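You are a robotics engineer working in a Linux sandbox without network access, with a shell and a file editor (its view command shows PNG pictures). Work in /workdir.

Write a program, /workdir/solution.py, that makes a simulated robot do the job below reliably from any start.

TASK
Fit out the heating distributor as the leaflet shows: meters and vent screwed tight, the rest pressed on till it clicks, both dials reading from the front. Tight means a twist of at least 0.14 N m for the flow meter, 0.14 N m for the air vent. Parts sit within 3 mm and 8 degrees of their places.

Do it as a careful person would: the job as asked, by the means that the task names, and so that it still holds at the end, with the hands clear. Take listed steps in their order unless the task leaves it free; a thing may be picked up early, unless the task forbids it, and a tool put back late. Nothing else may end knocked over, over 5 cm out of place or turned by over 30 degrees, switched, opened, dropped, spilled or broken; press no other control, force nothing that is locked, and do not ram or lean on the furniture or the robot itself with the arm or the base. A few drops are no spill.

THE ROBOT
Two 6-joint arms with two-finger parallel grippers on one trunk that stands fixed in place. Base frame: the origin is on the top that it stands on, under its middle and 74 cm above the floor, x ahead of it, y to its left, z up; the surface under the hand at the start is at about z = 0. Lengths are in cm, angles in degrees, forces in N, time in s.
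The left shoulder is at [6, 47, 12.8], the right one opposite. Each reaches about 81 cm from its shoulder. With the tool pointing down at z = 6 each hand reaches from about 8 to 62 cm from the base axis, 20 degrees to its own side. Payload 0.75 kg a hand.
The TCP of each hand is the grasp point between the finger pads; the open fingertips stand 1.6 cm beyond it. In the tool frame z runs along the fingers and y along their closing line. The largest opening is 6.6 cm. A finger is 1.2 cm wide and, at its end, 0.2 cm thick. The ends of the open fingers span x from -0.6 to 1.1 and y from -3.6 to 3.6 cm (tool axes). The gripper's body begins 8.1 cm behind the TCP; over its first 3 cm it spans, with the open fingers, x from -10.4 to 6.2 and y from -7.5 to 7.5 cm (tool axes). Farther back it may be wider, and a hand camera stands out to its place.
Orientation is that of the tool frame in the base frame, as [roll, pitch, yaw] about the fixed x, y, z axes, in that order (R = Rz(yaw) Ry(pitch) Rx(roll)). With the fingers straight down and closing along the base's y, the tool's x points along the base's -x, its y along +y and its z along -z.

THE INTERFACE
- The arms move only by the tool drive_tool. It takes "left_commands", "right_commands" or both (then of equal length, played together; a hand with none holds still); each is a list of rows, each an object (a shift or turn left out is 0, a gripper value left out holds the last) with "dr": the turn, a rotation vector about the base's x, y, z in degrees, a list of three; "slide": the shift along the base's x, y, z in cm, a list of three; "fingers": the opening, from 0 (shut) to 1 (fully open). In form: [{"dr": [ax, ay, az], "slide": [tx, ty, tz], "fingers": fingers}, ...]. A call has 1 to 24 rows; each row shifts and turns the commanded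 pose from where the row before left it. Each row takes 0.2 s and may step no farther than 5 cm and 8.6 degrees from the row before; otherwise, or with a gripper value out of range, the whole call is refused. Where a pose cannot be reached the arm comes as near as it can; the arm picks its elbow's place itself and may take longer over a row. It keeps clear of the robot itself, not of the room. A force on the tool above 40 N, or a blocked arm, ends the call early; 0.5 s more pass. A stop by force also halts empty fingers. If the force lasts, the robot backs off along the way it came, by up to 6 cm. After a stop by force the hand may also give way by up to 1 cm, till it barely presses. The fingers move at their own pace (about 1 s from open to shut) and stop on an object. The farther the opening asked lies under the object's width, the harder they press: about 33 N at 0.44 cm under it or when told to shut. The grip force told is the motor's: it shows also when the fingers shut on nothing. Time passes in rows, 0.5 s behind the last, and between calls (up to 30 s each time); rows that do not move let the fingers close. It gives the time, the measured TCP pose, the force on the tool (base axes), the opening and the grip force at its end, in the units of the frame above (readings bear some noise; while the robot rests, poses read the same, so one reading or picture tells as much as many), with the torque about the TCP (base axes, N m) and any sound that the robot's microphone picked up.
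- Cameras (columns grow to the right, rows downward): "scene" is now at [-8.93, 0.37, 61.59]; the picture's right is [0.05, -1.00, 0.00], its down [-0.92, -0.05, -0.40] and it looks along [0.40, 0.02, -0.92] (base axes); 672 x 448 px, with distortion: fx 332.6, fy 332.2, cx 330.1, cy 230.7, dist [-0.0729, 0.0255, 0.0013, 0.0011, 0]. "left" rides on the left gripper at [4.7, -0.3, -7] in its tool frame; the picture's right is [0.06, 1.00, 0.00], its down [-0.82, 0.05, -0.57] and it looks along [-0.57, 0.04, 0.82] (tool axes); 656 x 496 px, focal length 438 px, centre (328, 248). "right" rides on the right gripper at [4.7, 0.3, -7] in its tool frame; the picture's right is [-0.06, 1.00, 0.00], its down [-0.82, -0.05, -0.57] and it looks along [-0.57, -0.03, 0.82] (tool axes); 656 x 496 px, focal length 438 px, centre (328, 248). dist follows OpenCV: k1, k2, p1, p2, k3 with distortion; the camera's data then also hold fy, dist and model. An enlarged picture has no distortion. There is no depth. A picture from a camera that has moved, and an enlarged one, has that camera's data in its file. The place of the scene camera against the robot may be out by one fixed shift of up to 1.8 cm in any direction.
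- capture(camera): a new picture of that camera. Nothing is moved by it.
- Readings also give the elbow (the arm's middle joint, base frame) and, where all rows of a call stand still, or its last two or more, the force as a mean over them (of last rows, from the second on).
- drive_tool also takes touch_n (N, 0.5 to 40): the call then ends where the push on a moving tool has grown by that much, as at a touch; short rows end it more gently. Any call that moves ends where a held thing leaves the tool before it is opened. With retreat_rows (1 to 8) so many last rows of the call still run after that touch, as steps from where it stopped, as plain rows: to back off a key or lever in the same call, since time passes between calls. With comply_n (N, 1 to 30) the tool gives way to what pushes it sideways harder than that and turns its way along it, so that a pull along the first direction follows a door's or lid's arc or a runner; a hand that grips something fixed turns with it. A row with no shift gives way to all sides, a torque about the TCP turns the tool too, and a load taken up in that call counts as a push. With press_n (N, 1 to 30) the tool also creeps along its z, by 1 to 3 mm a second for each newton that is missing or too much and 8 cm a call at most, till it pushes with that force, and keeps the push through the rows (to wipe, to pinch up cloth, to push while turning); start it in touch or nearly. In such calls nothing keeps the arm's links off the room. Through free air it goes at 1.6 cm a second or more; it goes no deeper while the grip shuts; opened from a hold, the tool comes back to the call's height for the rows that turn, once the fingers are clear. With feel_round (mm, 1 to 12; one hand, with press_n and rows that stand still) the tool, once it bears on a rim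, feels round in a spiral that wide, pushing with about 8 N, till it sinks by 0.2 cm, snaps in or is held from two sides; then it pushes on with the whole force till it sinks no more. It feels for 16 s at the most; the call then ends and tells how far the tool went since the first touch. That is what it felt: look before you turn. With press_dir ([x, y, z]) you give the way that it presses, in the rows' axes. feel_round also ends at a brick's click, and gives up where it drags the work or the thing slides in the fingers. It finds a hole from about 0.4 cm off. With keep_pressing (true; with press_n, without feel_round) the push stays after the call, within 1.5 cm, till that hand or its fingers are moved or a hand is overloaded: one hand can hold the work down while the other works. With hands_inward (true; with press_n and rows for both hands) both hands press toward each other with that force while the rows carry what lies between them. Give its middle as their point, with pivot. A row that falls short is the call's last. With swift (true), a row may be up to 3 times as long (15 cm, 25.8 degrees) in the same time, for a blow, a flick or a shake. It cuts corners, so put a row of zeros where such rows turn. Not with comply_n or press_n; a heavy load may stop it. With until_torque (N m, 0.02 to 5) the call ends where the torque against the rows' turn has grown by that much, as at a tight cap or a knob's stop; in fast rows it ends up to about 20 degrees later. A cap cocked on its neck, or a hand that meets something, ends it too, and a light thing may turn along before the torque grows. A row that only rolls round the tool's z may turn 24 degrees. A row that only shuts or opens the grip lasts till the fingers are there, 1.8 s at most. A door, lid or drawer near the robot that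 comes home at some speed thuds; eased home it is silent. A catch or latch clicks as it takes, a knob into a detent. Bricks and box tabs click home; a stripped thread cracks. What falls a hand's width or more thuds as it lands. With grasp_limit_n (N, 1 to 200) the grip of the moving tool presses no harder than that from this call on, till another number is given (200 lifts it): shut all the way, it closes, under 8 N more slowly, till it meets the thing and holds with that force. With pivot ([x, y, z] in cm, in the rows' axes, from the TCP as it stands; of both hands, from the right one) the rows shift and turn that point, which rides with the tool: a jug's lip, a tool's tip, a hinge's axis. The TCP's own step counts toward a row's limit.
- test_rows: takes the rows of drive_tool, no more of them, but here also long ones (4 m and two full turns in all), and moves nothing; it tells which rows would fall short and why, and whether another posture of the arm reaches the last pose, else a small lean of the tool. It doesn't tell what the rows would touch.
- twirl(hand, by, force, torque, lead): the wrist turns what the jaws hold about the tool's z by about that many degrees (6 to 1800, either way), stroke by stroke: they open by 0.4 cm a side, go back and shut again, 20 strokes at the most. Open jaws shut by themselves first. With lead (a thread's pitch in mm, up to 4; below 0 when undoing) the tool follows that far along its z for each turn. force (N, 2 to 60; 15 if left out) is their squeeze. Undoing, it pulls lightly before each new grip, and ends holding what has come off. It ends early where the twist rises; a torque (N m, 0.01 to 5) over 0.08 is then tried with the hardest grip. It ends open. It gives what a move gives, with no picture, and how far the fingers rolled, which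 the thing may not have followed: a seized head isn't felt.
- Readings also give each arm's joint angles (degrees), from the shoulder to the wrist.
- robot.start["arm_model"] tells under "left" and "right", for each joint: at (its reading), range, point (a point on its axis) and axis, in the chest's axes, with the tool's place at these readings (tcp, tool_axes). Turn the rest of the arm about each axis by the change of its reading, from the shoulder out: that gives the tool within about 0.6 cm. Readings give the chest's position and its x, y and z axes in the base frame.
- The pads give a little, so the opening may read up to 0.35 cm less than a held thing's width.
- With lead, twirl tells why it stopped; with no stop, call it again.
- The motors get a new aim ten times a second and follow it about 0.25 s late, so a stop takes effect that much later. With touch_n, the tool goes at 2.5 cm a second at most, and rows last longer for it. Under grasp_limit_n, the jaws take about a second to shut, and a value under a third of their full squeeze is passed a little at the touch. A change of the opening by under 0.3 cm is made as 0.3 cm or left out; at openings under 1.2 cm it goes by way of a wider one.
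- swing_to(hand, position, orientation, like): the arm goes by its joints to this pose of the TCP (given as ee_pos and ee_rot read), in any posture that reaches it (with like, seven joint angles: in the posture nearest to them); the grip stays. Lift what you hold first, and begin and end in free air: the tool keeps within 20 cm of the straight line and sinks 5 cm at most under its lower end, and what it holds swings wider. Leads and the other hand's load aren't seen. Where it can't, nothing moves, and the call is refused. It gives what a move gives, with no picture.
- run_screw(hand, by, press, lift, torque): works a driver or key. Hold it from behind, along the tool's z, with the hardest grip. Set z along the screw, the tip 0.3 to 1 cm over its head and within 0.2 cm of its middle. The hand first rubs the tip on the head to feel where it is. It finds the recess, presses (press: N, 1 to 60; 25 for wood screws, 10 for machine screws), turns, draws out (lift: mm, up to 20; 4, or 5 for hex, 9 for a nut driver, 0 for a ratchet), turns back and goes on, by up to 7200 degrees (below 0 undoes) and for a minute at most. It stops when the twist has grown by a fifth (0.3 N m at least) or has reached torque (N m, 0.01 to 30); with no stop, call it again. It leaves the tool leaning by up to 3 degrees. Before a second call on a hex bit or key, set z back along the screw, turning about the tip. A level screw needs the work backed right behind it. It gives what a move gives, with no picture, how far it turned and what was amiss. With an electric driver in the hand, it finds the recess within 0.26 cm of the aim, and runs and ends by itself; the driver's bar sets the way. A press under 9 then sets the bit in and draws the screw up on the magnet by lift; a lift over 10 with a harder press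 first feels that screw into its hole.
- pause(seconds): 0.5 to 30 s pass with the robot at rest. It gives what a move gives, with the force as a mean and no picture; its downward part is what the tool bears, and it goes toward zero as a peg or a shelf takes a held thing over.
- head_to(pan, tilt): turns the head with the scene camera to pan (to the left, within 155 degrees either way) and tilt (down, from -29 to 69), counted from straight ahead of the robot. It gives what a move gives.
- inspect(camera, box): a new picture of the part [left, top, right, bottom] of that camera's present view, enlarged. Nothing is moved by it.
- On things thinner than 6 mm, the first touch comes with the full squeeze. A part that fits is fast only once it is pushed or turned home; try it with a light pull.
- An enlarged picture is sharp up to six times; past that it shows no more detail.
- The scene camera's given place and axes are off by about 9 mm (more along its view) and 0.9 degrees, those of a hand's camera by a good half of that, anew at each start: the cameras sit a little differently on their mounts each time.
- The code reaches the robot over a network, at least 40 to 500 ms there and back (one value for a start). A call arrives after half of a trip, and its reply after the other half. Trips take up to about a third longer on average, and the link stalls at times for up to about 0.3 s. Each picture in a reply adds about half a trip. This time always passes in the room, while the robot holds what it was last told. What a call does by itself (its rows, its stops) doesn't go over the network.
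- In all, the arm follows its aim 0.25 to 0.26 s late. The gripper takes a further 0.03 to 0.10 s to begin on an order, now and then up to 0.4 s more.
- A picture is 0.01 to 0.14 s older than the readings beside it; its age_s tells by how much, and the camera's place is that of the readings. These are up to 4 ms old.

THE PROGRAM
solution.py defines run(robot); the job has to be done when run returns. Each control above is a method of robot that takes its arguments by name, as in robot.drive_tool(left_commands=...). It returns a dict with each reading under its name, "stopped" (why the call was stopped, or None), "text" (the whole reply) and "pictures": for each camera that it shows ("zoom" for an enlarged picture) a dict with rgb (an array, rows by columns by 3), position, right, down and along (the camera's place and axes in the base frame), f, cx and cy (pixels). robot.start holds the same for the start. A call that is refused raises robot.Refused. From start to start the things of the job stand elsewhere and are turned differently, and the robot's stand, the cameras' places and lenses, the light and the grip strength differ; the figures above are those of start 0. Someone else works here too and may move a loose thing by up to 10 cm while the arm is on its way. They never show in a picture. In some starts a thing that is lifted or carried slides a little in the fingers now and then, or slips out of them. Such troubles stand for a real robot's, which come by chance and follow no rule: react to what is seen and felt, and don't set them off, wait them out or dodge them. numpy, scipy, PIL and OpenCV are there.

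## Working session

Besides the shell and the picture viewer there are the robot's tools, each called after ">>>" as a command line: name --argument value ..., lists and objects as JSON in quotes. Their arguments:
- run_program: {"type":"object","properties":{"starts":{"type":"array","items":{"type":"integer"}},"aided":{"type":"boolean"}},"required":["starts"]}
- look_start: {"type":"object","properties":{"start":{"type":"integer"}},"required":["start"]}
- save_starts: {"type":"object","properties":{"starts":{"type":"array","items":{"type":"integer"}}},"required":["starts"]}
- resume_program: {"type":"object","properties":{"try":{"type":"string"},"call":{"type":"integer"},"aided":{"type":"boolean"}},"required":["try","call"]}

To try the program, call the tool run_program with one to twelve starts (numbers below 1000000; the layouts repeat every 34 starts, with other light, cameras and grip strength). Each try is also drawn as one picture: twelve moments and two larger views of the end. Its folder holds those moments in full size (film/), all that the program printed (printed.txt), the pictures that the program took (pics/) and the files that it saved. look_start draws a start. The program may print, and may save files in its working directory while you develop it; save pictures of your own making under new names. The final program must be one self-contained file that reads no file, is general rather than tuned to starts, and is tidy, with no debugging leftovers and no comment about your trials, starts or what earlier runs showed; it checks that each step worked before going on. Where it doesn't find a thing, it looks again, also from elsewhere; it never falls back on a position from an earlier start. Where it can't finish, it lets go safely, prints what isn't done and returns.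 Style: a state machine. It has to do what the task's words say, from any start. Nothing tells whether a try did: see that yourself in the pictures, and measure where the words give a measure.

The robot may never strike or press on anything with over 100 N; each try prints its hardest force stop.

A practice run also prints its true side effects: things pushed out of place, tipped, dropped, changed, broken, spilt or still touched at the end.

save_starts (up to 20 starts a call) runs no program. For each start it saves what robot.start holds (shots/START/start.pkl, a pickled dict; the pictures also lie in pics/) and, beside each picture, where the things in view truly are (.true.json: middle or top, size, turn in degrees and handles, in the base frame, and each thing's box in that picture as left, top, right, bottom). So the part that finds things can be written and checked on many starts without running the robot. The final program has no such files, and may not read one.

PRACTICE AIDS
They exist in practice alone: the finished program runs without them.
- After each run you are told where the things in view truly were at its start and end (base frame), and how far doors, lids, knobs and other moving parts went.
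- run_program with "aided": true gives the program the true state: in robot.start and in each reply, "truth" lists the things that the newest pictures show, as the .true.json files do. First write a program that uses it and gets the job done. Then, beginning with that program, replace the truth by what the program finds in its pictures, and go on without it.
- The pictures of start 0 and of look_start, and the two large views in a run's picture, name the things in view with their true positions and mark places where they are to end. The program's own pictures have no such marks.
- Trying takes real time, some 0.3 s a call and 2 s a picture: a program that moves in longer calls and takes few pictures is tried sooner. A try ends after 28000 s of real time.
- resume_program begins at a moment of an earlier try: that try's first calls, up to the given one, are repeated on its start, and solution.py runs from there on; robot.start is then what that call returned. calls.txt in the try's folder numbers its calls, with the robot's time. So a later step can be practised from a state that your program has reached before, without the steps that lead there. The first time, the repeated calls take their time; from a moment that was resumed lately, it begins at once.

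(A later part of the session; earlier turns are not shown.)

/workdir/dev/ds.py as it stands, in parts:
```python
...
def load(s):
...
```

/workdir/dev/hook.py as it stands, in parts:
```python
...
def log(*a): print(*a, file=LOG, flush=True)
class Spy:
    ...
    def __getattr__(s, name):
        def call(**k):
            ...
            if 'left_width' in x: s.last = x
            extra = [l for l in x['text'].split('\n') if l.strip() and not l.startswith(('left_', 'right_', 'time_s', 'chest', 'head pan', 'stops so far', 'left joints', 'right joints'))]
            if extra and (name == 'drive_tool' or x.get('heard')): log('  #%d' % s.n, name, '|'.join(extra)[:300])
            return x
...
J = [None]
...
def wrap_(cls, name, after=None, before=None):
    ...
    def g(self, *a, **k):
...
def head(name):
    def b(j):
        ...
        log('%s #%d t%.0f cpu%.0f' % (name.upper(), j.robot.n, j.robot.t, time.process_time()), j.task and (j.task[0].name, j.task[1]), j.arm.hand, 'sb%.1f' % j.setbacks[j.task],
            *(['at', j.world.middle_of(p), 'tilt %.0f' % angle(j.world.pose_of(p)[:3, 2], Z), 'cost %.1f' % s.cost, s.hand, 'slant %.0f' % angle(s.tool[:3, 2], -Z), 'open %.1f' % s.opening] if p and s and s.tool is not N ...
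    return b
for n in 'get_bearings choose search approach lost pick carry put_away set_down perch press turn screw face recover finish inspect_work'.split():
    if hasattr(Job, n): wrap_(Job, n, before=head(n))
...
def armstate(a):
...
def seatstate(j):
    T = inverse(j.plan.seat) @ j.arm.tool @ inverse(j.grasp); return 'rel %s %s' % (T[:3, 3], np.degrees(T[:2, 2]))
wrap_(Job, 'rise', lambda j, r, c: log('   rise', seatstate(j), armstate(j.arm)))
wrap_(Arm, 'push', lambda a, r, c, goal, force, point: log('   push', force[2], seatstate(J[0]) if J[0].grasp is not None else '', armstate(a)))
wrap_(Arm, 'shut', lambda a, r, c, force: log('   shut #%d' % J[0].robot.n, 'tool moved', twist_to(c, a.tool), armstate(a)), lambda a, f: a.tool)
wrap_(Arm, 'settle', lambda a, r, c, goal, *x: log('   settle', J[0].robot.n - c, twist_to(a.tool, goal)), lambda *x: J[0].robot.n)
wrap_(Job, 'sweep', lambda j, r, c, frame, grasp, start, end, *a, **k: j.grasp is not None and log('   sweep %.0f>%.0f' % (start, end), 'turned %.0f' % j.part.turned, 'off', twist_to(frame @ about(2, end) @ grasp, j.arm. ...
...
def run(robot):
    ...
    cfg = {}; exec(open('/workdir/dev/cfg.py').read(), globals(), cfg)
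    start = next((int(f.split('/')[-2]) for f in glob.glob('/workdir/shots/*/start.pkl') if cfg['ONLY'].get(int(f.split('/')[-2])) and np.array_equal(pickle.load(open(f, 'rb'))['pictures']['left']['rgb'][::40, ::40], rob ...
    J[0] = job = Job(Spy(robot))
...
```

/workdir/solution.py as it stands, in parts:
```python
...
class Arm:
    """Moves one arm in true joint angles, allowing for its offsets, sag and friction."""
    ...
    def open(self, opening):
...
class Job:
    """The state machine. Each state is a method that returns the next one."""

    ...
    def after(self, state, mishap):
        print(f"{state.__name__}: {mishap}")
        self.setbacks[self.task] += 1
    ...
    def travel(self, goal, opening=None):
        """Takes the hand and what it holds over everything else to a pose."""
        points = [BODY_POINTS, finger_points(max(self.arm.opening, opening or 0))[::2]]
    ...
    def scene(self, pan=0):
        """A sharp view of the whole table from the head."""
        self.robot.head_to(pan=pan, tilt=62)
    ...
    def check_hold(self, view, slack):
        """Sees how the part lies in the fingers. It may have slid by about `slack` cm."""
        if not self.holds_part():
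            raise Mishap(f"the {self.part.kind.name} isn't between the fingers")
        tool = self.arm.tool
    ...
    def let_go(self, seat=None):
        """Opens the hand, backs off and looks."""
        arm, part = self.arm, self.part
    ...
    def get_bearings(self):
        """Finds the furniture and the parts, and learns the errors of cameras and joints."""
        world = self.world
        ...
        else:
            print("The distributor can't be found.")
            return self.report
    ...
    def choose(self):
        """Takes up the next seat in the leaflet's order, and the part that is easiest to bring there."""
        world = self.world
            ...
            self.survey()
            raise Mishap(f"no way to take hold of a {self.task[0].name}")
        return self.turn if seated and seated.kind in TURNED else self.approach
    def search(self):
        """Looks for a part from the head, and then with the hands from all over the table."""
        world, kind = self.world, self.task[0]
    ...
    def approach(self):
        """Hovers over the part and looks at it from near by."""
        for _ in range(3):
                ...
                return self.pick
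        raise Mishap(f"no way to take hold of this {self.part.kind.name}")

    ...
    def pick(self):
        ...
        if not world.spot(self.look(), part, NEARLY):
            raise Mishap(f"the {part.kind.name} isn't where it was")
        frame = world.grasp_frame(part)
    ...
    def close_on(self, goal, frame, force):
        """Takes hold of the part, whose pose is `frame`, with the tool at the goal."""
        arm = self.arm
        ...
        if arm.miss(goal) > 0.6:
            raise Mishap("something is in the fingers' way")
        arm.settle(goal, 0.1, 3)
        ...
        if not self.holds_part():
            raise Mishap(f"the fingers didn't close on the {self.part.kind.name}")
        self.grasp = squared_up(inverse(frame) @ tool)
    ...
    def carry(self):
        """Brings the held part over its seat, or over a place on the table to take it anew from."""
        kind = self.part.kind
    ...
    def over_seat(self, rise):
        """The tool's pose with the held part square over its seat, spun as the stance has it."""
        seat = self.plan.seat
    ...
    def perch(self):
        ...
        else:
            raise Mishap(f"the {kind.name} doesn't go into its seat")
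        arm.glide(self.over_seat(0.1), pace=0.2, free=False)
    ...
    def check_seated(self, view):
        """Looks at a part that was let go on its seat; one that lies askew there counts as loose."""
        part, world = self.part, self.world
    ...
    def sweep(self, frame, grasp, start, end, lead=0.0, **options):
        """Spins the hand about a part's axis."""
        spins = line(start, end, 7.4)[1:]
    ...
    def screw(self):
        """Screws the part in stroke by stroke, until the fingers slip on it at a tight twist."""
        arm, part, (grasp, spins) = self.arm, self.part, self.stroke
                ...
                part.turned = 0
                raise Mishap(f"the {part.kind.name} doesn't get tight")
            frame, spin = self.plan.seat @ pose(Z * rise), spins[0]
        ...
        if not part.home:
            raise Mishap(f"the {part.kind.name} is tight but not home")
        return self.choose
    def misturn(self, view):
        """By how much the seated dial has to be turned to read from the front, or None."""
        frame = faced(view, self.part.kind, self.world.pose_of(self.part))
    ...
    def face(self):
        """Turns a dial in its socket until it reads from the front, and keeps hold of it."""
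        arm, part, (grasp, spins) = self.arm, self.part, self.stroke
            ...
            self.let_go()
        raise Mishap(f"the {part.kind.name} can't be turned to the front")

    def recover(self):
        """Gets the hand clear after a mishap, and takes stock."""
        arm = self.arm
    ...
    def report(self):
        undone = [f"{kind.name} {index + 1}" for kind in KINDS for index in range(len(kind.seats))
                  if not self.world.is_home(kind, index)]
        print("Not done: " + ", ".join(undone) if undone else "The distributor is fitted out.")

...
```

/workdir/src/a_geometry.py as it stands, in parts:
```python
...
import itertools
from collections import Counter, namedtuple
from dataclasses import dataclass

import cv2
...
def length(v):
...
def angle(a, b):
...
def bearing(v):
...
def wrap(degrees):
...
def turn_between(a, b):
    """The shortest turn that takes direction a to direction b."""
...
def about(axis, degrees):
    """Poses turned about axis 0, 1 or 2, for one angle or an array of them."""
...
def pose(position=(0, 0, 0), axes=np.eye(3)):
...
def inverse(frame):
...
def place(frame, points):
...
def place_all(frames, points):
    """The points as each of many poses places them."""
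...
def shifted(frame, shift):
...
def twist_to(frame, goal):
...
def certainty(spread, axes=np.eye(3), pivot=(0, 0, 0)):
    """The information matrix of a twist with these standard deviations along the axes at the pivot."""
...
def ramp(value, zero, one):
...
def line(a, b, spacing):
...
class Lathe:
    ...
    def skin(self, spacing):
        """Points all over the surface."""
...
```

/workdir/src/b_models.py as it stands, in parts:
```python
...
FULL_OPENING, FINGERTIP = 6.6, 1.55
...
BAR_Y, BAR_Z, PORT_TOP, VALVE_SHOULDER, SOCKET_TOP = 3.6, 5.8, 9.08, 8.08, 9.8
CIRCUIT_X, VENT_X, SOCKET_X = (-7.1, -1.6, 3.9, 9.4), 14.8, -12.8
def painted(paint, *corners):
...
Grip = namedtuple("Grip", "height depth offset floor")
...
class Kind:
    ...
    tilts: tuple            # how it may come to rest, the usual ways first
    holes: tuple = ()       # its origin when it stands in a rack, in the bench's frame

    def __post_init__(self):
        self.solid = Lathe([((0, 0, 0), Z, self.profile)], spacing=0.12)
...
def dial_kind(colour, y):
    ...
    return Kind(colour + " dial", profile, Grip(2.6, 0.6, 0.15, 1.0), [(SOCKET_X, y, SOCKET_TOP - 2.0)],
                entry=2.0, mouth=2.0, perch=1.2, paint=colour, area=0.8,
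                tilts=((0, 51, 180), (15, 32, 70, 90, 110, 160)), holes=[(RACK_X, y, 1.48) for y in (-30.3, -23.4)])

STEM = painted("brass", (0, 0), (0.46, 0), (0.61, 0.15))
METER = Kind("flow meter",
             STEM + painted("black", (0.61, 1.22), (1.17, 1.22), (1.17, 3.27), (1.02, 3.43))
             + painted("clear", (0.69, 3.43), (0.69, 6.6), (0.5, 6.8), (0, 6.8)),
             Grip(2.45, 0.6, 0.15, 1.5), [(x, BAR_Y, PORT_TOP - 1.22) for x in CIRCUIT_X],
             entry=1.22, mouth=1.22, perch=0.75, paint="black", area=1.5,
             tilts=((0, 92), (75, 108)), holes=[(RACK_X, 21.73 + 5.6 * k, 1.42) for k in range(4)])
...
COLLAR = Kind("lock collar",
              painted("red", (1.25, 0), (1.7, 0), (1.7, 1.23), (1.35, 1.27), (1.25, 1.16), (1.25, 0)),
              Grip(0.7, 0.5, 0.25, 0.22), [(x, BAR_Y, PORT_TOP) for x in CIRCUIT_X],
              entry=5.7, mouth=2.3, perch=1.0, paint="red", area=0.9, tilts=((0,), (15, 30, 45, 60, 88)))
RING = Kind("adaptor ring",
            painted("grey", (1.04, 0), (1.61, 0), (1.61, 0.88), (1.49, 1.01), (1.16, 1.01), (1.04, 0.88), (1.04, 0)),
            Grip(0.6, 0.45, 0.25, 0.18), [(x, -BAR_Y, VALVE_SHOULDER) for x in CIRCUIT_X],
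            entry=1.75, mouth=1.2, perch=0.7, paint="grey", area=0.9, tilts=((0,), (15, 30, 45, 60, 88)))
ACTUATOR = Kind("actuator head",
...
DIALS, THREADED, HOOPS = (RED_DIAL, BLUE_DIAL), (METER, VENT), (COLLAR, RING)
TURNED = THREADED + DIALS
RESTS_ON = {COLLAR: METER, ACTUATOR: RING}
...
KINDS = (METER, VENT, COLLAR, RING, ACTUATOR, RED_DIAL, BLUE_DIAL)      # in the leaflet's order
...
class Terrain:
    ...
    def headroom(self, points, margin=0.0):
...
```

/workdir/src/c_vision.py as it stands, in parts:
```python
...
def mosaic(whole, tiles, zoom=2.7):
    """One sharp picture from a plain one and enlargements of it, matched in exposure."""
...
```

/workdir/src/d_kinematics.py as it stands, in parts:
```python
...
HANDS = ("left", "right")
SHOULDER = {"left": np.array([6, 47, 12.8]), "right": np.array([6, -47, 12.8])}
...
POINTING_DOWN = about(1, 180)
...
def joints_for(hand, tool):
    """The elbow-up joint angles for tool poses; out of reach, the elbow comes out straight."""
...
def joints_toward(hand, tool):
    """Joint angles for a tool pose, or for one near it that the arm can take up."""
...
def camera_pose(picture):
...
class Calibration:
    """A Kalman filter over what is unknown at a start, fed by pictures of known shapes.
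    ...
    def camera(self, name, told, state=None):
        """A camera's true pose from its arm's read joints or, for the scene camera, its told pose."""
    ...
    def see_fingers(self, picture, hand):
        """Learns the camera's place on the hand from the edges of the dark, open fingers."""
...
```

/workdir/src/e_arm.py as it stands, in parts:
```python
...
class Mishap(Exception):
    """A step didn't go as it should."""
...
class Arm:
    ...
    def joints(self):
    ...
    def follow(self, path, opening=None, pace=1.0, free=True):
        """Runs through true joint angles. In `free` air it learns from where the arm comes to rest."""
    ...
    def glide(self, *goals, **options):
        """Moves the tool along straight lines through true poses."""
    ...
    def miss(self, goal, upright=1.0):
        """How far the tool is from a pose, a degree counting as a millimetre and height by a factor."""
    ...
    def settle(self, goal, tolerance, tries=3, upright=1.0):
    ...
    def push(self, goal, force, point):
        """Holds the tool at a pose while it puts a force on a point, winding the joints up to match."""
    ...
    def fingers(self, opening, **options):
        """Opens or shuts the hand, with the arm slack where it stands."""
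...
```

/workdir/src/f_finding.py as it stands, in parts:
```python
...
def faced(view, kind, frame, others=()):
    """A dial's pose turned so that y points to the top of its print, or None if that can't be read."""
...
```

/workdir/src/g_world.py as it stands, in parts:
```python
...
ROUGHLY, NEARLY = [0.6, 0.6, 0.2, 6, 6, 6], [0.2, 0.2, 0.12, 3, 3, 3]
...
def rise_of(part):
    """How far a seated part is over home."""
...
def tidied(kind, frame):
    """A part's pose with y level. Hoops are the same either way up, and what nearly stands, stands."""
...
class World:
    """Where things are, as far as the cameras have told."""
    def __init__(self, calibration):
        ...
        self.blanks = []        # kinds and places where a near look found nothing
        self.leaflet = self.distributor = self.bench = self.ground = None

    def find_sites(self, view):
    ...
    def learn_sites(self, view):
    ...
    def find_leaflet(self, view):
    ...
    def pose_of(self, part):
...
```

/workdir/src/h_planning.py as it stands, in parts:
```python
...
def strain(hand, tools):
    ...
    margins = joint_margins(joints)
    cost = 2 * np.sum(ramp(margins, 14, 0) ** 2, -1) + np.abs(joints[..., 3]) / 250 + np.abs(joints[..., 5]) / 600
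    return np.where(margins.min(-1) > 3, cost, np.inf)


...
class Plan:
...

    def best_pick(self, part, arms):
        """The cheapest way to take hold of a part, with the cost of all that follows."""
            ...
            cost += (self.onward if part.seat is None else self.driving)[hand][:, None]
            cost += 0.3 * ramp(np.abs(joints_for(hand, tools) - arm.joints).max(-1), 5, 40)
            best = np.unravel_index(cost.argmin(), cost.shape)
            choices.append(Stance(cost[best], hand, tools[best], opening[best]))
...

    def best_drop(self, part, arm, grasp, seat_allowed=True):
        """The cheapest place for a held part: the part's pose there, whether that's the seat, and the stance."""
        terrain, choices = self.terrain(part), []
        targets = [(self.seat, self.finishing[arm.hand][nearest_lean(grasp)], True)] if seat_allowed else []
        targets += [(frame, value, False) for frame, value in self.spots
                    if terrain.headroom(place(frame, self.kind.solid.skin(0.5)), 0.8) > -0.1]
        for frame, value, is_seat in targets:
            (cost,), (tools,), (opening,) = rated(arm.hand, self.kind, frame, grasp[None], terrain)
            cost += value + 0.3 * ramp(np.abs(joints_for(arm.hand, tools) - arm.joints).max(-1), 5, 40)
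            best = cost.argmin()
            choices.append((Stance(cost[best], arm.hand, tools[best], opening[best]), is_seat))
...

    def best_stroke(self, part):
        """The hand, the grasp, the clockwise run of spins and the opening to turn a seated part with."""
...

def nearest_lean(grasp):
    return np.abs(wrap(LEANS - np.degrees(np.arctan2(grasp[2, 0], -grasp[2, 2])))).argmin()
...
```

```bash
cd /workdir && python3 - <<'E'
import re
def sub(f,a,b,n=1):
    s=open(f).read(); assert s.count(a)>=1,(f,a); open(f,'w').write(s.replace(a,b) if n==0 else s.replace(a,b,n))
f='src/a_geometry.py'
sub(f,"from collections import Counter, namedtuple\n","from collections import Counter, namedtuple\nfrom contextlib import suppress\n")
f='src/b_models.py'
sub(f,"""    holes: tuple = ()       # its origin when it stands in a rack, in the bench's frame
""","""    holes: tuple = ()       # its origin when it stands in a rack, in the bench's frame
    tread: tuple = ()       # the radius and the height at which fingertips can press on it
""")
sub(f,"entry=2.0, mouth=2.0, perch=1.2,","entry=2.0, mouth=2.0, perch=0.9,")
sub(f,"""Grip(0.7, 0.5, 0.25, 0.22), [(x, BAR_Y, PORT_TOP) for x in CIRCUIT_X],
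              entry=5.7, mouth=2.3, perch=1.0, paint="red", area=0.9, tilts=((0,), (15, 30, 45, 60, 88)))""","""Grip(0.7, 0.38, 0.25, 0.32), [(x, BAR_Y, PORT_TOP) for x in CIRCUIT_X],
              entry=5.7, mouth=2.15, perch=0.6, paint="red", area=0.9, tilts=HOOP_TILTS, tread=(1.36, 1.27))""")
sub(f,"""Grip(0.6, 0.45, 0.25, 0.18), [(x, -BAR_Y, VALVE_SHOULDER) for x in CIRCUIT_X],
            entry=1.75, mouth=1.2, perch=0.7, paint="grey", area=0.9, tilts=((0,), (15, 30, 45, 60, 88)))""","""Grip(0.6, 0.34, 0.25, 0.26), [(x, -BAR_Y, VALVE_SHOULDER) for x in CIRCUIT_X],
            entry=1.75, mouth=1.2, perch=0.5, paint="grey", area=0.9, tilts=HOOP_TILTS, tread=(1.22, 1.01))""")
sub(f,"""[(x, -BAR_Y, VALVE_SHOULDER) for x in CIRCUIT_X],
                entry=1.75, mouth=1.05, perch=0.7, paint="white", area=3.5, tilts=((0, 90, 180), (18, 72, 108, 162)))""","""[(x, -BAR_Y, VALVE_SHOULDER + 0.16) for x in CIRCUIT_X],
                entry=1.6, mouth=0.88, perch=0.45, paint="white", area=3.5, tilts=((0, 90, 180), (18, 72, 108, 162)),
                tread=(1.25, 4.8))""")
sub(f,'STEM = painted(','HOOP_TILTS = (0,), (15, 30, 45, 60, 88)\nSTEM = painted(')
f='src/h_planning.py'
sub(f,"""    \"\"\"What it costs the arm to take up these poses.\"\"\"""","""    \"\"\"What it costs the arm to take up these poses. Stretched out, it can't move finely or push.\"\"\"""")
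sub(f,"""np.abs(joints[..., 5]) / 600
""","""np.abs(joints[..., 5]) / 600
    cost += 4 * ramp(joints[..., 2], 74, 31) ** 2
""")
sub(f,"""def best_drop(self, part, arm, grasp, seat_allowed=True):
        \"\"\"The cheapest place for a held part: the part's pose there, whether that's the seat, and the stance.\"\"\"""","""def best_drop(self, part, arm, grasp, seat_allowed=True):
        \"\"\"The stance at the cheapest place for a held part, and whether that is the seat.\"\"\"""")
sub(f,"""        targets += [(frame, value, False) for frame, value in self.spots
                    if terrain.headroom(place(frame, self.kind.solid.skin(0.5)), 0.8) > -0.1]
""","""        tips = place(grasp, finger_points(2 * self.kind.radius))
        for frame, value in self.spots:
            if terrain.headroom(place(frame, self.kind.solid.skin(0.5)), 0.8) > -0.1:
                short = np.clip(0.15 - terrain.headroom(place(frame, tips)), 0, 0.6)
                targets.append((shifted(frame, short * Z), value + 3 * short, False))
""")
sub(f,"""            cost += 0.3 * ramp(np.abs(joints_for(hand, tools) - arm.joints).max(-1), 5, 40)
""","""            cost += self.reluctance(arm, tools)
""")
sub(f,"""            cost += value + 0.3 * ramp(np.abs(joints_for(arm.hand, tools) - arm.joints).max(-1), 5, 40)
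""","""            cost += value + self.reluctance(arm, tools)
""")
sub(f,"""    def best_pick(self, part, arms):""","""    def reluctance(self, arm, tools):
        \"\"\"A small cost for a change of posture, and more for poses like those that have gone wrong.\"\"\"
        cost = 0.3 * ramp(np.abs(joints_for(arm.hand, tools) - arm.joints).max(-1), 5, 40)
        for tool in self.world.shunned:
            near = length(tools[..., :3, 3] - tool[:3, 3]) < 2.5
            cost += near * ramp(angle(tools[..., :3, 0], tool[:3, 0]), 40, 10)
        return cost

    def best_pick(self, part, arms):""")
sub(f,"""    def best_stroke(self, part):""","""    def any_drop(self, part, arm, grasp):
        \"\"\"A stance to let a held part go just over bare ground, however it then comes to lie.\"\"\"
        terrain, reach = self.terrain(part), self.kind.solid.size + 1
        held = place(inverse(grasp), self.kind.solid.skin(0.5))
        middle, points = held.mean(0), np.vstack([held, finger_points(arm.opening + 1)])
        spins, leans = np.arange(0, 360, 20.0), np.arange(-40, 41, 10.0)
        turns = (about(2, spins) @ about(1, leans)[:, None] @ POINTING_DOWN @ pose(-middle)).reshape(-1, 4, 4)
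        tools = np.array([pose(point) @ turns for point in flat_spots(terrain, self.world.ground, reach)])
        tools[..., 2, 3] += 0.1 - terrain.headroom(place_all(tools, points))
        tilts = angle((tools @ inverse(grasp))[..., :3, 2], Z)
        cost = strain(arm.hand, tools) + np.abs(tilts[..., None] - self.kind.tilts[0]).min(-1) / 10
        cost += tools[..., 2, 3] + 20 * (terrain.headroom(place_all(tools, BODY_POINTS), 0.8) < 0.5)
        best = np.unravel_index(cost.argmin(), cost.shape)
        return Stance(cost[best], arm.hand, tools[best], 2 * self.kind.radius + 1)

    def best_stroke(self, part):""")
sub(f,"""def nearest_lean(grasp):""","""def on_top(kind, seat, tool):
    \"\"\"The tool's pose, turned like this one, with its fingertips on a part that is home.\"\"\"
    tip = (0.35 - 0.35 * np.clip(tool[2, 0] / 0.15, -1, 1), 0, FINGERTIP)
    return shifted(tool, place(seat, kind.tread[1] * Z) - place(tool, tip))


def nearest_lean(grasp):""")
f='src/g_world.py'
sub(f,"""        self.leaflet = self.distributor""","""        self.shunned = []       # tool poses at which something went wrong
        self.leaflet = self.distributor""")
E
cat > src/i_job.py <<'E'
# ------------------------------------------------------------------- the job

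PARKED = {hand: pose((26, SHOULDER[hand][1], 26)) @ POINTING_DOWN for hand in HANDS}
FIRM_GRIP, SCREW_GRIP = 200, 16     # N; the lighter grip slips at a twist that is tight but safe
TIGHT = 0.185                       # N m as read: the 0.14 asked for, and the wrist's own friction
LEAD, THREAD = 0.15 / 360, 1080     # cm for each degree, and degrees until a thread is home
PECKS = [(0, 0, 0)] * 3 + [0.09 * about(2, spin)[:3, 0] for spin in (0, 180, 90, 270)]
MOST_SETBACKS = 14


class Job:
    """The state machine. Each state is a method that returns the next one."""

    def __init__(self, robot):
        self.robot = robot
        self.calibration = Calibration(robot.start)
        self.world = World(self.calibration)
        self.arms = {hand: Arm(robot, hand, self.calibration) for hand in HANDS}
        self.arm = self.arms["left"]        # the one at work; the other is parked
        self.task = None                    # the kind and the seat that are being worked on
        self.plan = self.part = self.stance = None
        self.grasp = None                   # the tool's pose in the frame of the part that it holds
        self.stroke = None                  # the grasp and the run of spins that a part is turned with
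        self.setbacks = Counter()

    def run(self):
        state = self.get_bearings
        while state:
            try:
                state = state()
            except (Mishap, self.robot.Refused) as mishap:
                state = self.after(state, mishap)

    def after(self, state, mishap):
        print(f"{state.__name__}: {mishap}")
        self.setbacks[self.task] += 1
        if self.setbacks[self.task] > MOST_SETBACKS + 4:
            return self.report if state == self.finish else self.finish
        if self.stance and self.stance.tool is not None:
            self.world.shunned.append(self.stance.tool)
        return self.get_bearings if self.task is None else self.recover

    # ---- means

    def travel(self, goal, opening=None):
        """Takes the hand and what it holds over everything else to a pose."""
        points = [BODY_POINTS, finger_points(max(self.arm.opening, opening or 0))[::2]]
        if self.grasp is not None:
            points.append(place(inverse(self.grasp), self.part.kind.solid.skin(1.0)))
        terrain = self.world.terrain([self.part] if self.grasp is not None else [])
        self.arm.follow(way(self.arm.hand, self.arm.joints, goal, np.vstack(points), terrain), opening)

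    def park(self):
        if self.arm.miss(PARKED[self.arm.hand]) > 4:
            self.travel(PARKED[self.arm.hand])

    def use(self, hand):
        if hand != self.arm.hand:
            self.park()
            self.arm = self.arms[hand]

    def look(self):
        view = self.arm.look()
        if self.grasp is not None and self.part.seat is None:
            self.part.pose = self.arm.tool @ inverse(self.grasp)
        self.world.prepare(view)
        return view

    def scene(self, pan=0):
        """A sharp view of the whole table from the head."""
        self.robot.head_to(pan=pan, tilt=62)
        whole = self.robot.capture(camera="scene")["pictures"]["scene"]
        tiles = [self.robot.inspect(camera="scene", box=[left, top, left + 224, top + 149])["pictures"]["zoom"]
                 for top in (80, 229) for left in (0, 224, 448)]
        return self.calibration.view(mosaic(whole, tiles), "scene", camera_pose(whole))

    def survey(self):
        self.park()
        view = self.scene()
        self.world.prepare(view)
        self.world.survey(view)
        return view

    def holds_part(self):
        return -0.45 < self.arm.opening - 2 * self.part.kind.radius < 0.15

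    def check_hold(self, view, slack):
        """Sees how the part lies in the fingers. It may have slid by about `slack` cm."""
        if not self.holds_part():
            raise Mishap(f"the {self.part.kind.name} isn't between the fingers")
        tool = self.arm.tool
        frame = tool @ inverse(self.grasp)
        for spread in (slack, 3 * slack):
            prior = certainty([spread, 0.04, spread, 1.0, 18 * spread, 1.0], tool[:3, :3], place(tool, Z) - frame[:3, 3])
            sighting = self.world.track(view, self.part.kind, frame, prior, [self.part])
            if sighting:
                self.grasp = squared_up(inverse(sighting.pose) @ tool)
                self.part.pose = tool @ inverse(self.grasp)
                return True
        return False

    def close_on(self, goal, frame, force):
        """Takes hold of the part, whose pose is `frame`, with the tool at the goal."""
        arm = self.arm
        if arm.miss(goal) > 1:
            arm.glide(backed_off(goal, 0.9))
            arm.glide(goal, pace=0.4)
        arm.settle(goal, 0.6, 1)
        if arm.miss(goal) > 0.6:
            raise Mishap("something is in the fingers' way")
        arm.settle(goal, 0.13)
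        tool = arm.tool
        arm.fingers(0, grasp_limit_n=force)
        if not self.holds_part():
            raise Mishap(f"the fingers didn't close on the {self.part.kind.name}")
        self.grasp = squared_up(inverse(frame) @ tool)
        if self.part.seat is None:
            self.grasp[1, 3] = 0

    def let_go(self, seat=None):
        """Opens the hand, backs off and looks."""
        arm, part = self.arm, self.part
        frame, part.seat = arm.tool @ inverse(self.grasp), seat
        part.pose = tidied(part.kind, frame) if seat is None else inverse(self.world.distributor) @ frame
        if seat is not None:
            part.pose[2, 3] -= min(rise_of(part), 0)
        self.grasp = None
        arm.fingers(self.stance.opening)
        arm.glide(backed_off(arm.tool, 1.5), backed_off(arm.tool, STAND_OFF))
        return self.look()

    def over_seat(self, rise):
        """The tool's pose with the held part square over its seat, spun as the stance has it."""
        seat = self.plan.seat
        spin = bearing(seat[:3, :3].T @ self.stance.tool[:3, 1]) - 90
        return seat @ pose(Z * rise) @ about(2, spin) @ self.grasp

    def offset(self):
        """Where the held part is, as seen from its seat."""
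        return (inverse(self.plan.seat) @ self.arm.tool @ inverse(self.grasp))[:3, 3]

    def bear_down(self, goal, forces, enough):
        """Pushes on the part over its seat, harder and harder, until that is enough."""
        for force in forces:
            if not enough():
                with suppress(Overload):
                    self.arm.push(goal, -force * Z, place(self.plan.seat, self.part.kind.grip.height * Z))

    def check_seated(self, view):
        """Looks at a part that was let go on its seat; one that lies askew there counts as loose."""
        part, world = self.part, self.world
        if not any(world.spot(view, part, spread) for spread in ([0.15, 0.15, 0.3, 4, 4, 4], [0.3, 0.3, 0.8, 10, 10, 4])):
            return False
        aside = length(part.pose[:2, 3] - part.kind.seats[part.seat][:2])
        askew = aside > 0.45 or angle(part.pose[:3, 2], Z) > 14 or rise_of(part) > part.kind.mouth + 0.1
        if askew and not (part.kind is COLLAR and aside < 0.7 and rise_of(part) < 3):
            part.pose, part.seat = tidied(part.kind, world.pose_of(part)), None
            self.setbacks[self.task] += 1
        return True

    def come_to(self, tool):
        """Hovers over the seated part and looks at it. Gives the view if the part is in its seat."""
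        self.travel(backed_off(tool, STAND_OFF - 2), self.stance.opening)
        view = self.look()
        return view if self.check_seated(view) and self.part.seat is not None else None

    def sweep(self, frame, grasp, start, end, lead=0.0, **options):
        """Spins the hand about a part's axis."""
        spins = line(start, end, 7.4)[1:]
        self.arm.follow([joints_toward(self.arm.hand, frame @ pose(Z * lead * (spin - start)) @ about(2, spin) @ grasp)
                         for spin in spins], **options)

    def misturn(self, view):
        """By how much the seated dial has to be turned to read from the front, or None."""
        frame = faced(view, self.part.kind, self.world.pose_of(self.part))
        return None if frame is None else wrap(bearing(self.plan.seat[:3, 0]) - bearing(frame[:3, 0]))

    def is_open(self, kind, index):
        below = kind not in RESTS_ON or self.world.is_home(RESTS_ON[kind], index)
        return below and not self.world.is_home(kind, index) and self.setbacks[kind, index] <= MOST_SETBACKS

    # ---- states

    def get_bearings(self):
        """Finds the furniture and the parts, and learns the errors of cameras and joints."""
        world = self.world
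        for hand, arm in self.arms.items():
            self.calibration.see_fingers(self.robot.start["pictures"][hand], hand)
            arm.follow([joints_for(hand, PARKED[hand])])
        for pan in (0, 12, -12):
            scene = self.scene(pan)
            if world.find_sites(scene):
                break
        else:
            print("The distributor can't be found.")
            return self.report
        world.survey(scene)
        for hand, side in zip(HANDS, (1, -1)):
            self.use(hand)
            middle = world.distributor[:3, 3] + 8 * Z
            for shift, distance, spin, lean in (((0, 5), 25, 0, 10), ((0, 7), 20, 45, 0), ((-2, 3), 20, -40, 20)):
                self.travel(looking_at(hand, middle + (shift[0], side * shift[1], 0), distance, spin, lean))
                world.learn_sites(self.arm.look())
            self.travel(looking_at(hand, (30, side * 32, 1), 32))
            world.learn_sites(self.arm.look())
        scene.camera = self.calibration.camera(*scene.source)
        world.learn_sites(scene)
        world.find_leaflet(scene)
        world.parts.clear()
        world.survey(scene)
        return self.choose

    def choose(self):
        """Takes up the next seat in the leaflet's order, and the part that is easiest to bring there."""
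        world = self.world
        for arm in self.arms.values():
            arm.clicked = False
        if not (self.task and self.is_open(*self.task)):
            tasks = [(kind, index) for kind in KINDS for index in range(len(kind.seats)) if self.is_open(kind, index)]
            if not tasks:
                return self.finish
            kind = tasks[0][0]
            supply = SHOULDER["left" if sum(part.pose[1, 3] for part in world.loose(kind)) > 0 else "right"]
            self.task = max((task for task in tasks if task[0] is kind),
                            key=lambda task: length(world.seat(*task)[:3, 3] - supply))
        seated = world.seated(*self.task)
        parts = [seated] if seated else world.loose(self.task[0])
        if not parts:
            return self.search
        self.plan = Plan(world, *self.task)
        choices = [(self.plan.best_pick(part, self.arms), part) for part in parts]
        self.stance, self.part = min(choices, key=lambda choice: choice[0].cost - choice[1].trust)
        if np.isinf(self.stance.cost):
            self.part = self.stance = None
            self.survey()
            raise Mishap(f"no way to take hold of a {self.task[0].name}")
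        if not seated:
            return self.approach
        return self.turn if seated.kind in TURNED else self.press_on_top

    def search(self):
        """Looks for a part from the head, and then with the hands from all over the table."""
        world, kind = self.world, self.task[0]
        self.survey()
        tour = [(hand, (x, side * y, 1)) for hand, side in zip(HANDS, (1, -1))
                for x, y in ((46, 44), (47, 26), (43, 7), (24, 8), (10, 22), (28, 30), (30, 52))]
        for hand, point in tour[::1 if kind in (METER, *HOOPS) else -1]:
            if world.loose(kind):
                return self.choose
            self.use(hand)
            self.travel(looking_at(hand, point, 30), FULL_OPENING)
            world.survey(self.look(), [kind for kind in KINDS if world.missing(kind) > 0], known=list(world.parts))
        if not world.loose(kind):
            self.setbacks[self.task] += 5
        return self.choose

    def approach(self):
        """Hovers over the part and looks at it from near by."""
        for _ in range(3):
            self.use(self.stance.hand)
            self.travel(backed_off(self.stance.tool, STAND_OFF), self.stance.opening)
            view = self.look()
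            if not self.world.spot(view, self.part, ROUGHLY, afresh=True):
                return self.lost
            self.world.check_neighbours(view, self.part)
            self.stance = self.plan.best_pick(self.part, self.arms)
            if np.isinf(self.stance.cost):
                break
            if self.stance.hand == self.arm.hand and self.arm.miss(backed_off(self.stance.tool, STAND_OFF)) < 2:
                return self.pick
        raise Mishap(f"no way to take hold of this {self.part.kind.name}")

    def lost(self):
        self.world.forget(self.part)
        self.part = None
        self.setbacks[self.task] += 0.7
        self.survey()
        return self.choose

    def pick(self):
        arm, world, part = self.arm, self.world, self.part
        before = world.grasp_frame(part)
        arm.glide(backed_off(self.stance.tool, STAND_OFF - 1), backed_off(self.stance.tool, 3),
                  opening=self.stance.opening)
        if not world.spot(self.look(), part, NEARLY):
            raise Mishap(f"the {part.kind.name} isn't where it was")
        frame, grip = world.grasp_frame(part), part.kind.grip.height * Z
        change = pose(place(frame, grip), turn_between(before[:3, 2], frame[:3, 2])) @ pose(-place(before, grip))
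        self.close_on(change @ self.stance.tool, frame, FIRM_GRIP)
        arm.glide(shifted(arm.tool, 3 * Z), pace=0.5)
        self.check_hold(self.look(), 0.2)
        return self.carry

    def carry(self):
        """Brings the held part over its seat, or over a place on the table to take it anew from."""
        kind = self.part.kind
        for attempt in range(4):
            stance, is_seat = self.plan.best_drop(self.part, self.arm, self.grasp, self.is_open(*self.task))
            if np.isinf(stance.cost):
                return self.put_away
            self.stance, over = stance, shifted(stance.tool, Z * (kind.entry + 1.5 if is_seat else 2.5))
            if attempt and self.arm.miss(over) < 1.5:
                return self.perch if is_seat else self.set_down
            self.travel(over)
            self.check_hold(self.look(), 0.35)
        return self.put_away

    def put_away(self):
        """Brings a part that can't go on as it is held over some bare place."""
        self.setbacks[self.task] += 1
        self.stance = self.plan.any_drop(self.part, self.arm, self.grasp)
        self.travel(shifted(self.stance.tool, 2.5 * Z))
        return self.set_down

    def set_down(self):
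        goal = self.stance.tool
        self.arm.glide(shifted(goal, 0.6 * Z))
        self.arm.settle(shifted(goal, 0.5 * Z), 0.2, 2)
        self.arm.glide(shifted(goal, -0.2 * Z), pace=0.2, free=False)
        self.setbacks[self.task] += 0.6
        return self.choose if self.world.spot(self.let_go(), self.part, ROUGHLY, afresh=True) else self.lost

    def perch(self):
        """Lowers the held part into its seat, lifting it and aiming again if it lands on the rim."""
        arm, kind = self.arm, self.part.kind
        if self.offset()[2] > kind.entry:
            arm.settle(self.over_seat(kind.entry + 0.6), 0.25, upright=0.4)
        for aside in PECKS:
            arm.glide(shifted(self.over_seat(kind.mouth + 0.45), aside))
            self.check_hold(self.look(), 0.15)
            arm.settle(shifted(self.over_seat(kind.mouth + 0.3), aside), 0.08, upright=0.35)
            with suppress(Overload):
                arm.glide(shifted(self.over_seat(kind.mouth - 0.65), aside), pace=0.2, free=False)
                if self.offset()[2] < kind.mouth - 0.2:
                    arm.glide(self.over_seat(kind.perch - 0.55), pace=0.2, free=False)
                    self.bear_down(self.over_seat(kind.perch - 0.3), (2, 4), lambda: self.offset()[2] < kind.perch)
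            if self.offset()[2] < kind.perch:
                break
        else:
            raise Mishap(f"the {kind.name} doesn't go into its seat")
        if arm.clicked and kind.tread or self.plan.finishing[arm.hand][nearest_lean(self.grasp)] < self.plan.regrasp:
            return self.press
        return self.choose if self.check_seated(self.let_go(self.plan.index)) else self.lost

    def press(self):
        """Pushes the held part straight down until it clicks, as hard as the grip allows."""
        arm = self.arm
        self.bear_down(self.over_seat(0.05), (6, 11, 16), lambda: arm.clicked or self.offset()[2] < -0.25)
        if self.offset()[2] > self.part.kind.mouth:
            raise Mishap(f"the {self.part.kind.name} has come out of its seat")
        return self.pressed(self.let_go(self.plan.index))

    def press_on_top(self):
        """Pushes a part that rests in its seat home with the fingertips."""
        part, kind = self.part, self.part.kind
        self.use(self.stance.hand)
        arm = self.arm
        if not self.come_to(shifted(on_top(kind, self.plan.seat, self.stance.tool), rise_of(part) * Z)):
            return self.lost if part.seat is not None else self.choose
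        goal = on_top(kind, self.plan.seat, self.stance.tool)
        over = shifted(goal, (max(rise_of(part), 0) + 0.5) * Z)
        arm.glide(shifted(over, 0.5 * Z), opening=2 * kind.tread[0])
        arm.settle(over, 0.12, upright=0.4)
        arm.glide(shifted(goal, -0.2 * Z), pace=0.2, free=False)
        self.bear_down(goal, (11, 16, 20, 24, 28, 32), lambda: arm.clicked)
        arm.glide(shifted(arm.tool, Z), backed_off(goal, STAND_OFF), pace=0.5)
        arm.fingers(self.stance.opening)
        part.pose[2, 3] -= rise_of(part)
        return self.pressed(self.look())

    def pressed(self, view):
        """A part is home if it has clicked and isn't seen to stand proud."""
        part, seen = self.part, self.check_seated(view)
        part.home = self.arm.clicked and part.seat is not None and rise_of(part) < 0.45
        if not part.home:
            self.setbacks[self.task] += 1.5
        return self.choose if seen or part.home else self.lost

    def turn(self):
        """Prepares to turn a part that rests in its seat."""
        hand, grasp, spins, opening = self.plan.best_stroke(self.part)
        self.use(hand)
        self.stroke = grasp, spins
        self.stance = Stance(0, hand, self.world.grasp_frame(self.part) @ about(2, spins[0]) @ grasp, opening)
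        return self.screw if self.part.kind in THREADED else self.face

    def screw(self):
        """Screws the part in stroke by stroke, until the fingers slip on it at a tight twist."""
        arm, part, (grasp, spins) = self.arm, self.part, self.stroke
        if not self.come_to(self.stance.tool):
            return self.lost if part.seat is not None else self.choose
        rise, tight = np.clip(rise_of(part), 0, part.kind.perch), 0
        while tight < 2:
            if part.turned > 2.5 * THREAD:
                part.turned = 0
                raise Mishap(f"the {part.kind.name} doesn't get tight")
            frame, spin = self.plan.seat @ pose(Z * rise), spins[0]
            self.close_on(frame @ about(2, spin) @ grasp, frame, SCREW_GRIP + 4 * (part.turned > 1.4 * THREAD))
            held = about(2, -spin) @ inverse(frame) @ arm.tool
            while spin > spins[-1] and tight < 2:
                step = min(12 if tight else 30 if part.turned > THREAD - 130 else 80, spin - spins[-1])
                self.sweep(self.plan.seat @ pose(Z * (rise - 0.1)), held, spin, spin - step, LEAD, free=False)
                spin, rise, part.turned = spin - step, max(rise - LEAD * step, 0), part.turned + step
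                tight = tight + 1 if arm.torque[2] > TIGHT else 0
            if tight < 2:
                self.grasp = None
                arm.fingers(self.stance.opening)
                self.sweep(self.plan.seat @ pose(Z * rise), grasp, spin, spins[0])
                self.look()
        self.check_seated(self.let_go(part.seat))
        part.home = part.seat is not None and rise_of(part) < 0.3
        if not part.home:
            raise Mishap(f"the {part.kind.name} is tight but not home")
        return self.choose

    def face(self):
        """Turns a dial in its socket until it reads from the front, and keeps hold of it."""
        arm, part, (grasp, spins) = self.arm, self.part, self.stroke
        middle, half = spins.mean(), np.ptp(spins) / 2
        spin = middle
        for _ in range(6):
            view = self.come_to(self.world.grasp_frame(part) @ about(2, spin) @ grasp)
            if not view:
                return self.lost if part.seat is not None else self.choose
            wrong = self.misturn(view)
            if wrong is None:
                spin = middle + half * (0.6 if spin <= middle else -0.6)
                continue
            step = np.clip(wrong, -2 * half, 2 * half)
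            start = np.clip(middle - step / 2, middle - half, middle + half)
            frame = self.world.grasp_frame(part)
            self.sweep(frame, backed_off(grasp, STAND_OFF - 2), spin, start)
            self.close_on(frame @ about(2, start) @ grasp, frame, FIRM_GRIP)
            held, spin = about(2, -start) @ inverse(frame) @ arm.tool, start + step
            self.sweep(frame, held, start, spin, free=False)
            part.pose = inverse(self.world.distributor) @ arm.tool @ inverse(self.grasp)
            wrong = self.misturn(self.look())
            if wrong is not None and abs(wrong) < 12:
                self.stance = self.stance._replace(tool=frame @ about(2, spin + wrong) @ held)
                return self.press
            self.let_go(part.seat)
        raise Mishap(f"the {part.kind.name} can't be turned to the front")

    def recover(self):
        """Gets the hand clear after a mishap, and takes stock."""
        arm, part = self.arm, self.part
        if self.grasp is not None and self.holds_part():
            offset = self.offset()
            on_axis = length(offset[:2]) < 0.8
            if on_axis and offset[2] < part.kind.perch:
                view = self.let_go(self.plan.index)
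                return self.pressed(view) if part.kind.tread else self.choose
            part.pose, part.seat = arm.tool @ inverse(self.grasp), None
            arm.glide(shifted(arm.tool, Z * max(1, on_axis * (part.kind.entry + 1 - offset[2]))), pace=0.5)
            self.check_hold(self.look(), 0.5)
            return self.carry if self.setbacks[self.task] % 4 < 3 else self.put_away
        dropped = self.grasp is not None and part.seat is None
        self.grasp = None
        if part in self.world.parts:
            arm.fingers(max(arm.opening, 2 * part.kind.radius + 0.8))
            arm.glide(backed_off(arm.tool, 4), pace=0.5)
        return self.lost if dropped else self.choose

    def finish(self):
        """Sets down what is still held and takes both hands clear."""
        if self.grasp is not None and self.holds_part():
            if self.part.seat is None:
                self.put_away()
                self.arm.glide(self.stance.tool, pace=0.2, free=False)
            self.let_go(self.part.seat)
        self.park()
        return self.report

    def report(self):
        undone = [f"{kind.name} {index + 1}" for kind in KINDS for index in range(len(kind.seats))
                  if not self.world.is_home(kind, index)]
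        print("Not done: " + ", ".join(undone) if undone else "The distributor is fitted out.")


def run(robot):
    Job(robot).run()
E
python3 - <<'E'
f='/workdir/dev/hook.py'; s=open(f).read()
s=s.replace("face recover finish inspect_work","face recover finish inspect_work press_on_top nudge try_pull")
s=s.replace("('approach', 'pick', 'perch', 'set_down')","('approach', 'pick', 'perch', 'set_down', 'press_on_top')").replace("'open %.1f' % s.opening]","'open %.1f' % s.opening, 'elbow %.0f' % joints_for(s.hand, s.tool)[2]]")
s=s.replace("wrap_(Job, 'rise', lambda j, r, c: log('   rise', seatstate(j), armstate(j.arm)))","wrap_(Arm, 'glide', lambda a, r, c, *g, **k: k.get('free') is False and log('   down #%d' % J[0].robot.n, twist_to(g[-1], a.tool)[:3], seatstate(J[0]) if J[0].grasp is not None and length(J[0].offset()) < 4 else '', armstate(a)))")
s=s.replace("seatstate(J[0]) if J[0].grasp is not None else '', armstate(a)))\nwrap_(Arm, 'shut'","seatstate(J[0]) if J[0].grasp is not None else twist_to(goal, a.tool), armstate(a)))\nwrap_(Arm, 'shut'")
s=s.replace("wrap_(Arm, 'shut', lambda a, r, c, force: log('   shut #%d' % J[0].robot.n, 'tool moved', twist_to(c, a.tool), armstate(a)), lambda a, f: a.tool)","wrap_(Arm, 'fingers', lambda a, r, c, o, **k: o == 0 and log('   shut #%d' % J[0].robot.n, 'tool moved', twist_to(c, a.tool)[:3], armstate(a)), lambda a, *x, **k: a.tool)")
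s=s.replace("lambda a, r, c, goal, *x: log('   settle', J[0].robot.n - c, twist_to(a.tool, goal)), lambda *x: J[0].robot.n)","lambda a, r, c, goal, tol, *x, **k: tol < 0.5 and log('   settle', J[0].robot.n - c, twist_to(a.tool, goal)[:3]), lambda *x, **k: J[0].robot.n)")
s=s.replace("and np.array_equal(pickle.load(open(f, 'rb'))['pictures']['left']['rgb'][::40, ::40], robot.start['pictures']['left']['rgb'][::40, ::40])","and pickle.load(open(f, 'rb'))['pictures']['scene']['f'] == robot.start['pictures']['scene']['f']")
s=s.replace("'left joints', 'right joints'","'left joints', 'right joints'").replace("if extra and (name","extra = [l for l in extra if 'joints allow a turn' not in l]\n            if extra and (name")
open(f,'w').write(s)
E
./mk.sh dev/hook.py; cd dev; export OMP_NUM_THREADS=1; (python3 t_plan.py 0 2 3 4 6 7 > /tmp/p1.txt &  python3 t_plan.py 9 11 13 14 15 16 > /tmp/p2.txt; wait); cat /tmp/p1.txt /tmp/p2.txt
```

```text
0 8s/22 met:L3[19/19]r(320) met:L3[10/10]l(320) met:L3[0/0]l(320) met:INF([42. 23.] tilt 93) ven:R3[0/0]r(320) col:L6[0/0]>R4[4/4]! col:L4[4/4]! col:L3[0/0]! col:L3[0/0]! rin:L2[9/9]! rin:L0[0/0]! rin:L0[0/0]! rin:L0[0/0]! hea:R5[39/50]l hea:R5[45/45]l hea:R5[30/59]l hea:R9[25/74]r dia:R5[0/0]>L3[0/0]l(180) dia:R6[10/10]>L3[0/0]l(160)
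2 8s/24 met:L5[40/40]r(320) met:L4[29/29]r(320) met:L9[27/65]r(320) met:L11[0/0]~L6[39/50]l(320) ven:R2[0/0]r(320) col:L5[0/0]>R3[0/0]! col:L5[4/4]>R3[0/0]! col:L6[19/19]r-5 col:L5[29/9]! rin:L2[0/0]>R0[0/0]! rin:L2[9/25]r rin:L2[10/9]! rin:L0[0/0]! hea:R5[46/45]l hea:R5[34/55]r hea:R5[43/44]r hea:R5[20/70]r dia:R5[0/0]>L3[0/0]l(180) dia:R5[19/19]l(160)
3 8s/26 met:L6[40/40]r(320) met:L4[29/29]r(320) met:L4[19/19]r(320) met:L4[10/10]l(320) ven:R2[0/0]r(320) col:L5[0/0]>R3[0/0]! col:L5[0/0]>R3[0/0]! col:L6[4/4]>R4[4/4]! col:L6[29/10]! rin:L2[0/0]>R0[0/0]! rin:L2[0/0]>R0[0/0]! rin:L2[14/14]r rin:L1[4/4]! hea:R5[25/65]l hea:R5[25/65]r hea:R5[41/49]r hea:R9[5/4]~R5[45/45]r dia:R6[0/0]>L3[4/4]l(180) dia:R5[19/19]l(160)
4 8s/23 met:L4[19/19]r(320) met:L3[4/4]l(320) met:L3[0/0]l(320) met:L3[0/0]l(330) ven:R4[30/30]l(320) col:L6[14/14]r-5 col:L4[4/4]! col:L4[31/4]! col:L5[15/19]l rin:L2[10/9]! rin:L0[0/0]! rin:L0[0/0]! rin:L0[0/0]! hea:R6[54/34]>L0[0/0]! hea:R7[51/39]>L0[0/0]! hea:R9[10/0]~L5[39/50]l hea:R16[31/25]~R6[50/39]l-10 dia:R4[9/9]r(160) dia:R12[25/25]l-15(50)
6 10s/24 met:L6[40/40]r(320) met:L4[29/29]r(320) met:L4[19/19]r(320) met:L8[27/64]l(320) ven:R4[29/29]l(320) col:L5[0/0]>R3[0/0]! col:L5[0/0]>R3[0/0]! col:L6[7/29]r-5 col:L7[6/39]l-5 rin:L3[0/0]>R1[4/4]! rin:L4[0/0]>R2[4/4]! rin:L5[19/19]r10 rin:L3[9/9]! hea:R4[0/0]>L2[10/10]! hea:R9[45/45]r10 hea:R9[40/50]r-5 hea:R7[26/65]r-5 dia:R3[0/0]r(180) dia:R3[4/4]r(160)
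7 8s/22 met:L8[29/29]r-10(140) met:L5[25/25]r(320) met:L4[14/14]r(320) met:L8[26/69]r(320) ven:R11[25/25]r-10(70) col:R8[30/30]r10 col:L7[25/25]r-5 col:L6[19/19]r-5 col:none rin:L3[0/0]>R1[4/4]! rin:L3[0/0]>R1[4/4]! rin:L3[0/0]>R1[4/4]! rin:L3[19/19]r hea:R5[30/60]r hea:R5[40/49]r hea:R5[40/49]r hea:R8[20/19]~R5[45/45]r dia:R3[4/4]l(200) dia:R3[0/0]r(160)
9 7s/24 met:L6[40/40]r(320) met:L4[29/29]r(320) met:L4[19/19]r(320) met:L4[9/10]l(320) ven:none col:L5[0/0]>R3[0/0]! col:L5[0/0]>R3[0/0]! col:L6[19/19]r-5 col:L7[8/44]l-5 rin:L2[0/0]>R0[0/0]! rin:L2[0/0]>R0[0/0]! rin:L2[10/10]! rin:L1[0/0]! hea:R5[40/50]l hea:R5[33/55]r hea:R5[31/54]r hea:R9[16/10]~R5[34/55]r dia:R6[1/4]>L3[0/0]l(200) dia:R5[19/19]l(160)
11 8s/23 met:L5[40/40]r(320) met:L4[29/29]r(320) met:L4[19/19]r(320) met:L8[31/59]l(320) ven:R3[0/0]r(320) col:L5[0/0]>R3[0/0]! col:L5[0/0]>R3[0/0]! col:L6[19/19]r-5 col:none rin:L2[0/0]>R0[0/0]! rin:L2[15/25]r rin:L1[9/9]! rin:none hea:R5[31/59]l hea:R6[15/75]r hea:R8[9/10]~R5[34/55]r hea:R9[24/24]~R5[39/50]r dia:R5[0/0]>L3[0/0]l(180) dia:R5[21/19]l(160)
13 9s/25 met:L5[36/40]r(320) met:L4[29/29]r(320) met:L4[19/19]r(320) met:L4[9/10]l(320) ven:R2[0/0]r(320) col:L5[0/0]>R3[0/0]! col:L5[0/0]>R3[0/0]! col:L6[1/29]r-5 col:L6[6/29]l-5 rin:L2[0/0]>R0[0/0]! rin:L2[0/0]>R0[0/0]! rin:L2[10/10]! rin:L0[0/0]! hea:R5[29/60]l hea:R5[35/54]r hea:R5[34/54]r hea:R6[17/69]r dia:R5[0/0]>L3[0/0]l(180) dia:R15[39/50]~L7[40/49]l(160)
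14 9s/26 met:L5[40/40]r(320) met:L4[29/29]r(320) met:L7[29/59]r(320) met:L12[0/0]~L7[29/59]l(320) ven:R2[0/0]r(320) col:L5[0/0]>R3[0/0]! col:L5[0/0]>R3[0/0]! col:L6[19/19]r-5 col:L7[8/44]l-5 rin:L2[0/0]>R0[0/0]! rin:L2[0/0]>R0[0/0]! rin:L2[10/10]! rin:L3[14/35]l hea:R5[44/45]l hea:R5[30/59]r hea:R6[31/59]r hea:R8[14/14]~R5[45/45]r dia:R6[0/0]>L3[0/0]l(190) dia:R6[19/19]l(160)
15 9s/26 met:L6[40/39]r(320) met:L4[29/29]r(320) met:L4[19/19]r(320) met:L12[0/0]~L7[30/59]l(320) ven:R3[0/0]r(330) col:L5[0/0]>R3[0/0]! col:L5[0/0]>R3[0/0]! col:L6[6/29]r-5 col:L4[4/4]! rin:L2[0/0]>R0[0/0]! rin:L2[0/0]>R0[0/0]! rin:L2[9/9]! rin:L3[12/35]l hea:R5[40/50]l hea:R5[23/65]r hea:R7[23/70]r hea:R10[20/4]~R5[30/59]r dia:R6[0/0]>L3[0/0]l(180) dia:R5[19/19]l(160)
16 9s/24 met:L6[40/40]r(320) met:L4[29/30]r(320) met:L4[19/19]r(320) met:L8[44/65]l(320) ven:R2[0/0]r(320) col:L5[0/0]>R3[0/0]! col:L5[0/0]>R3[0/0]! col:L6[4/29]r-5 col:L6[18/25]l-5 rin:L2[0/0]>R0[0/0]! rin:L2[0/0]>R0[0/0]! rin:L2[10/10]! rin:L0[0/0]! hea:R5[37/50]l hea:R5[28/60]r hea:R5[42/49]r hea:R6[18/74]r dia:R6[0/0]>L3[0/0]l(200) dia:R5[19/19]l(160)
```

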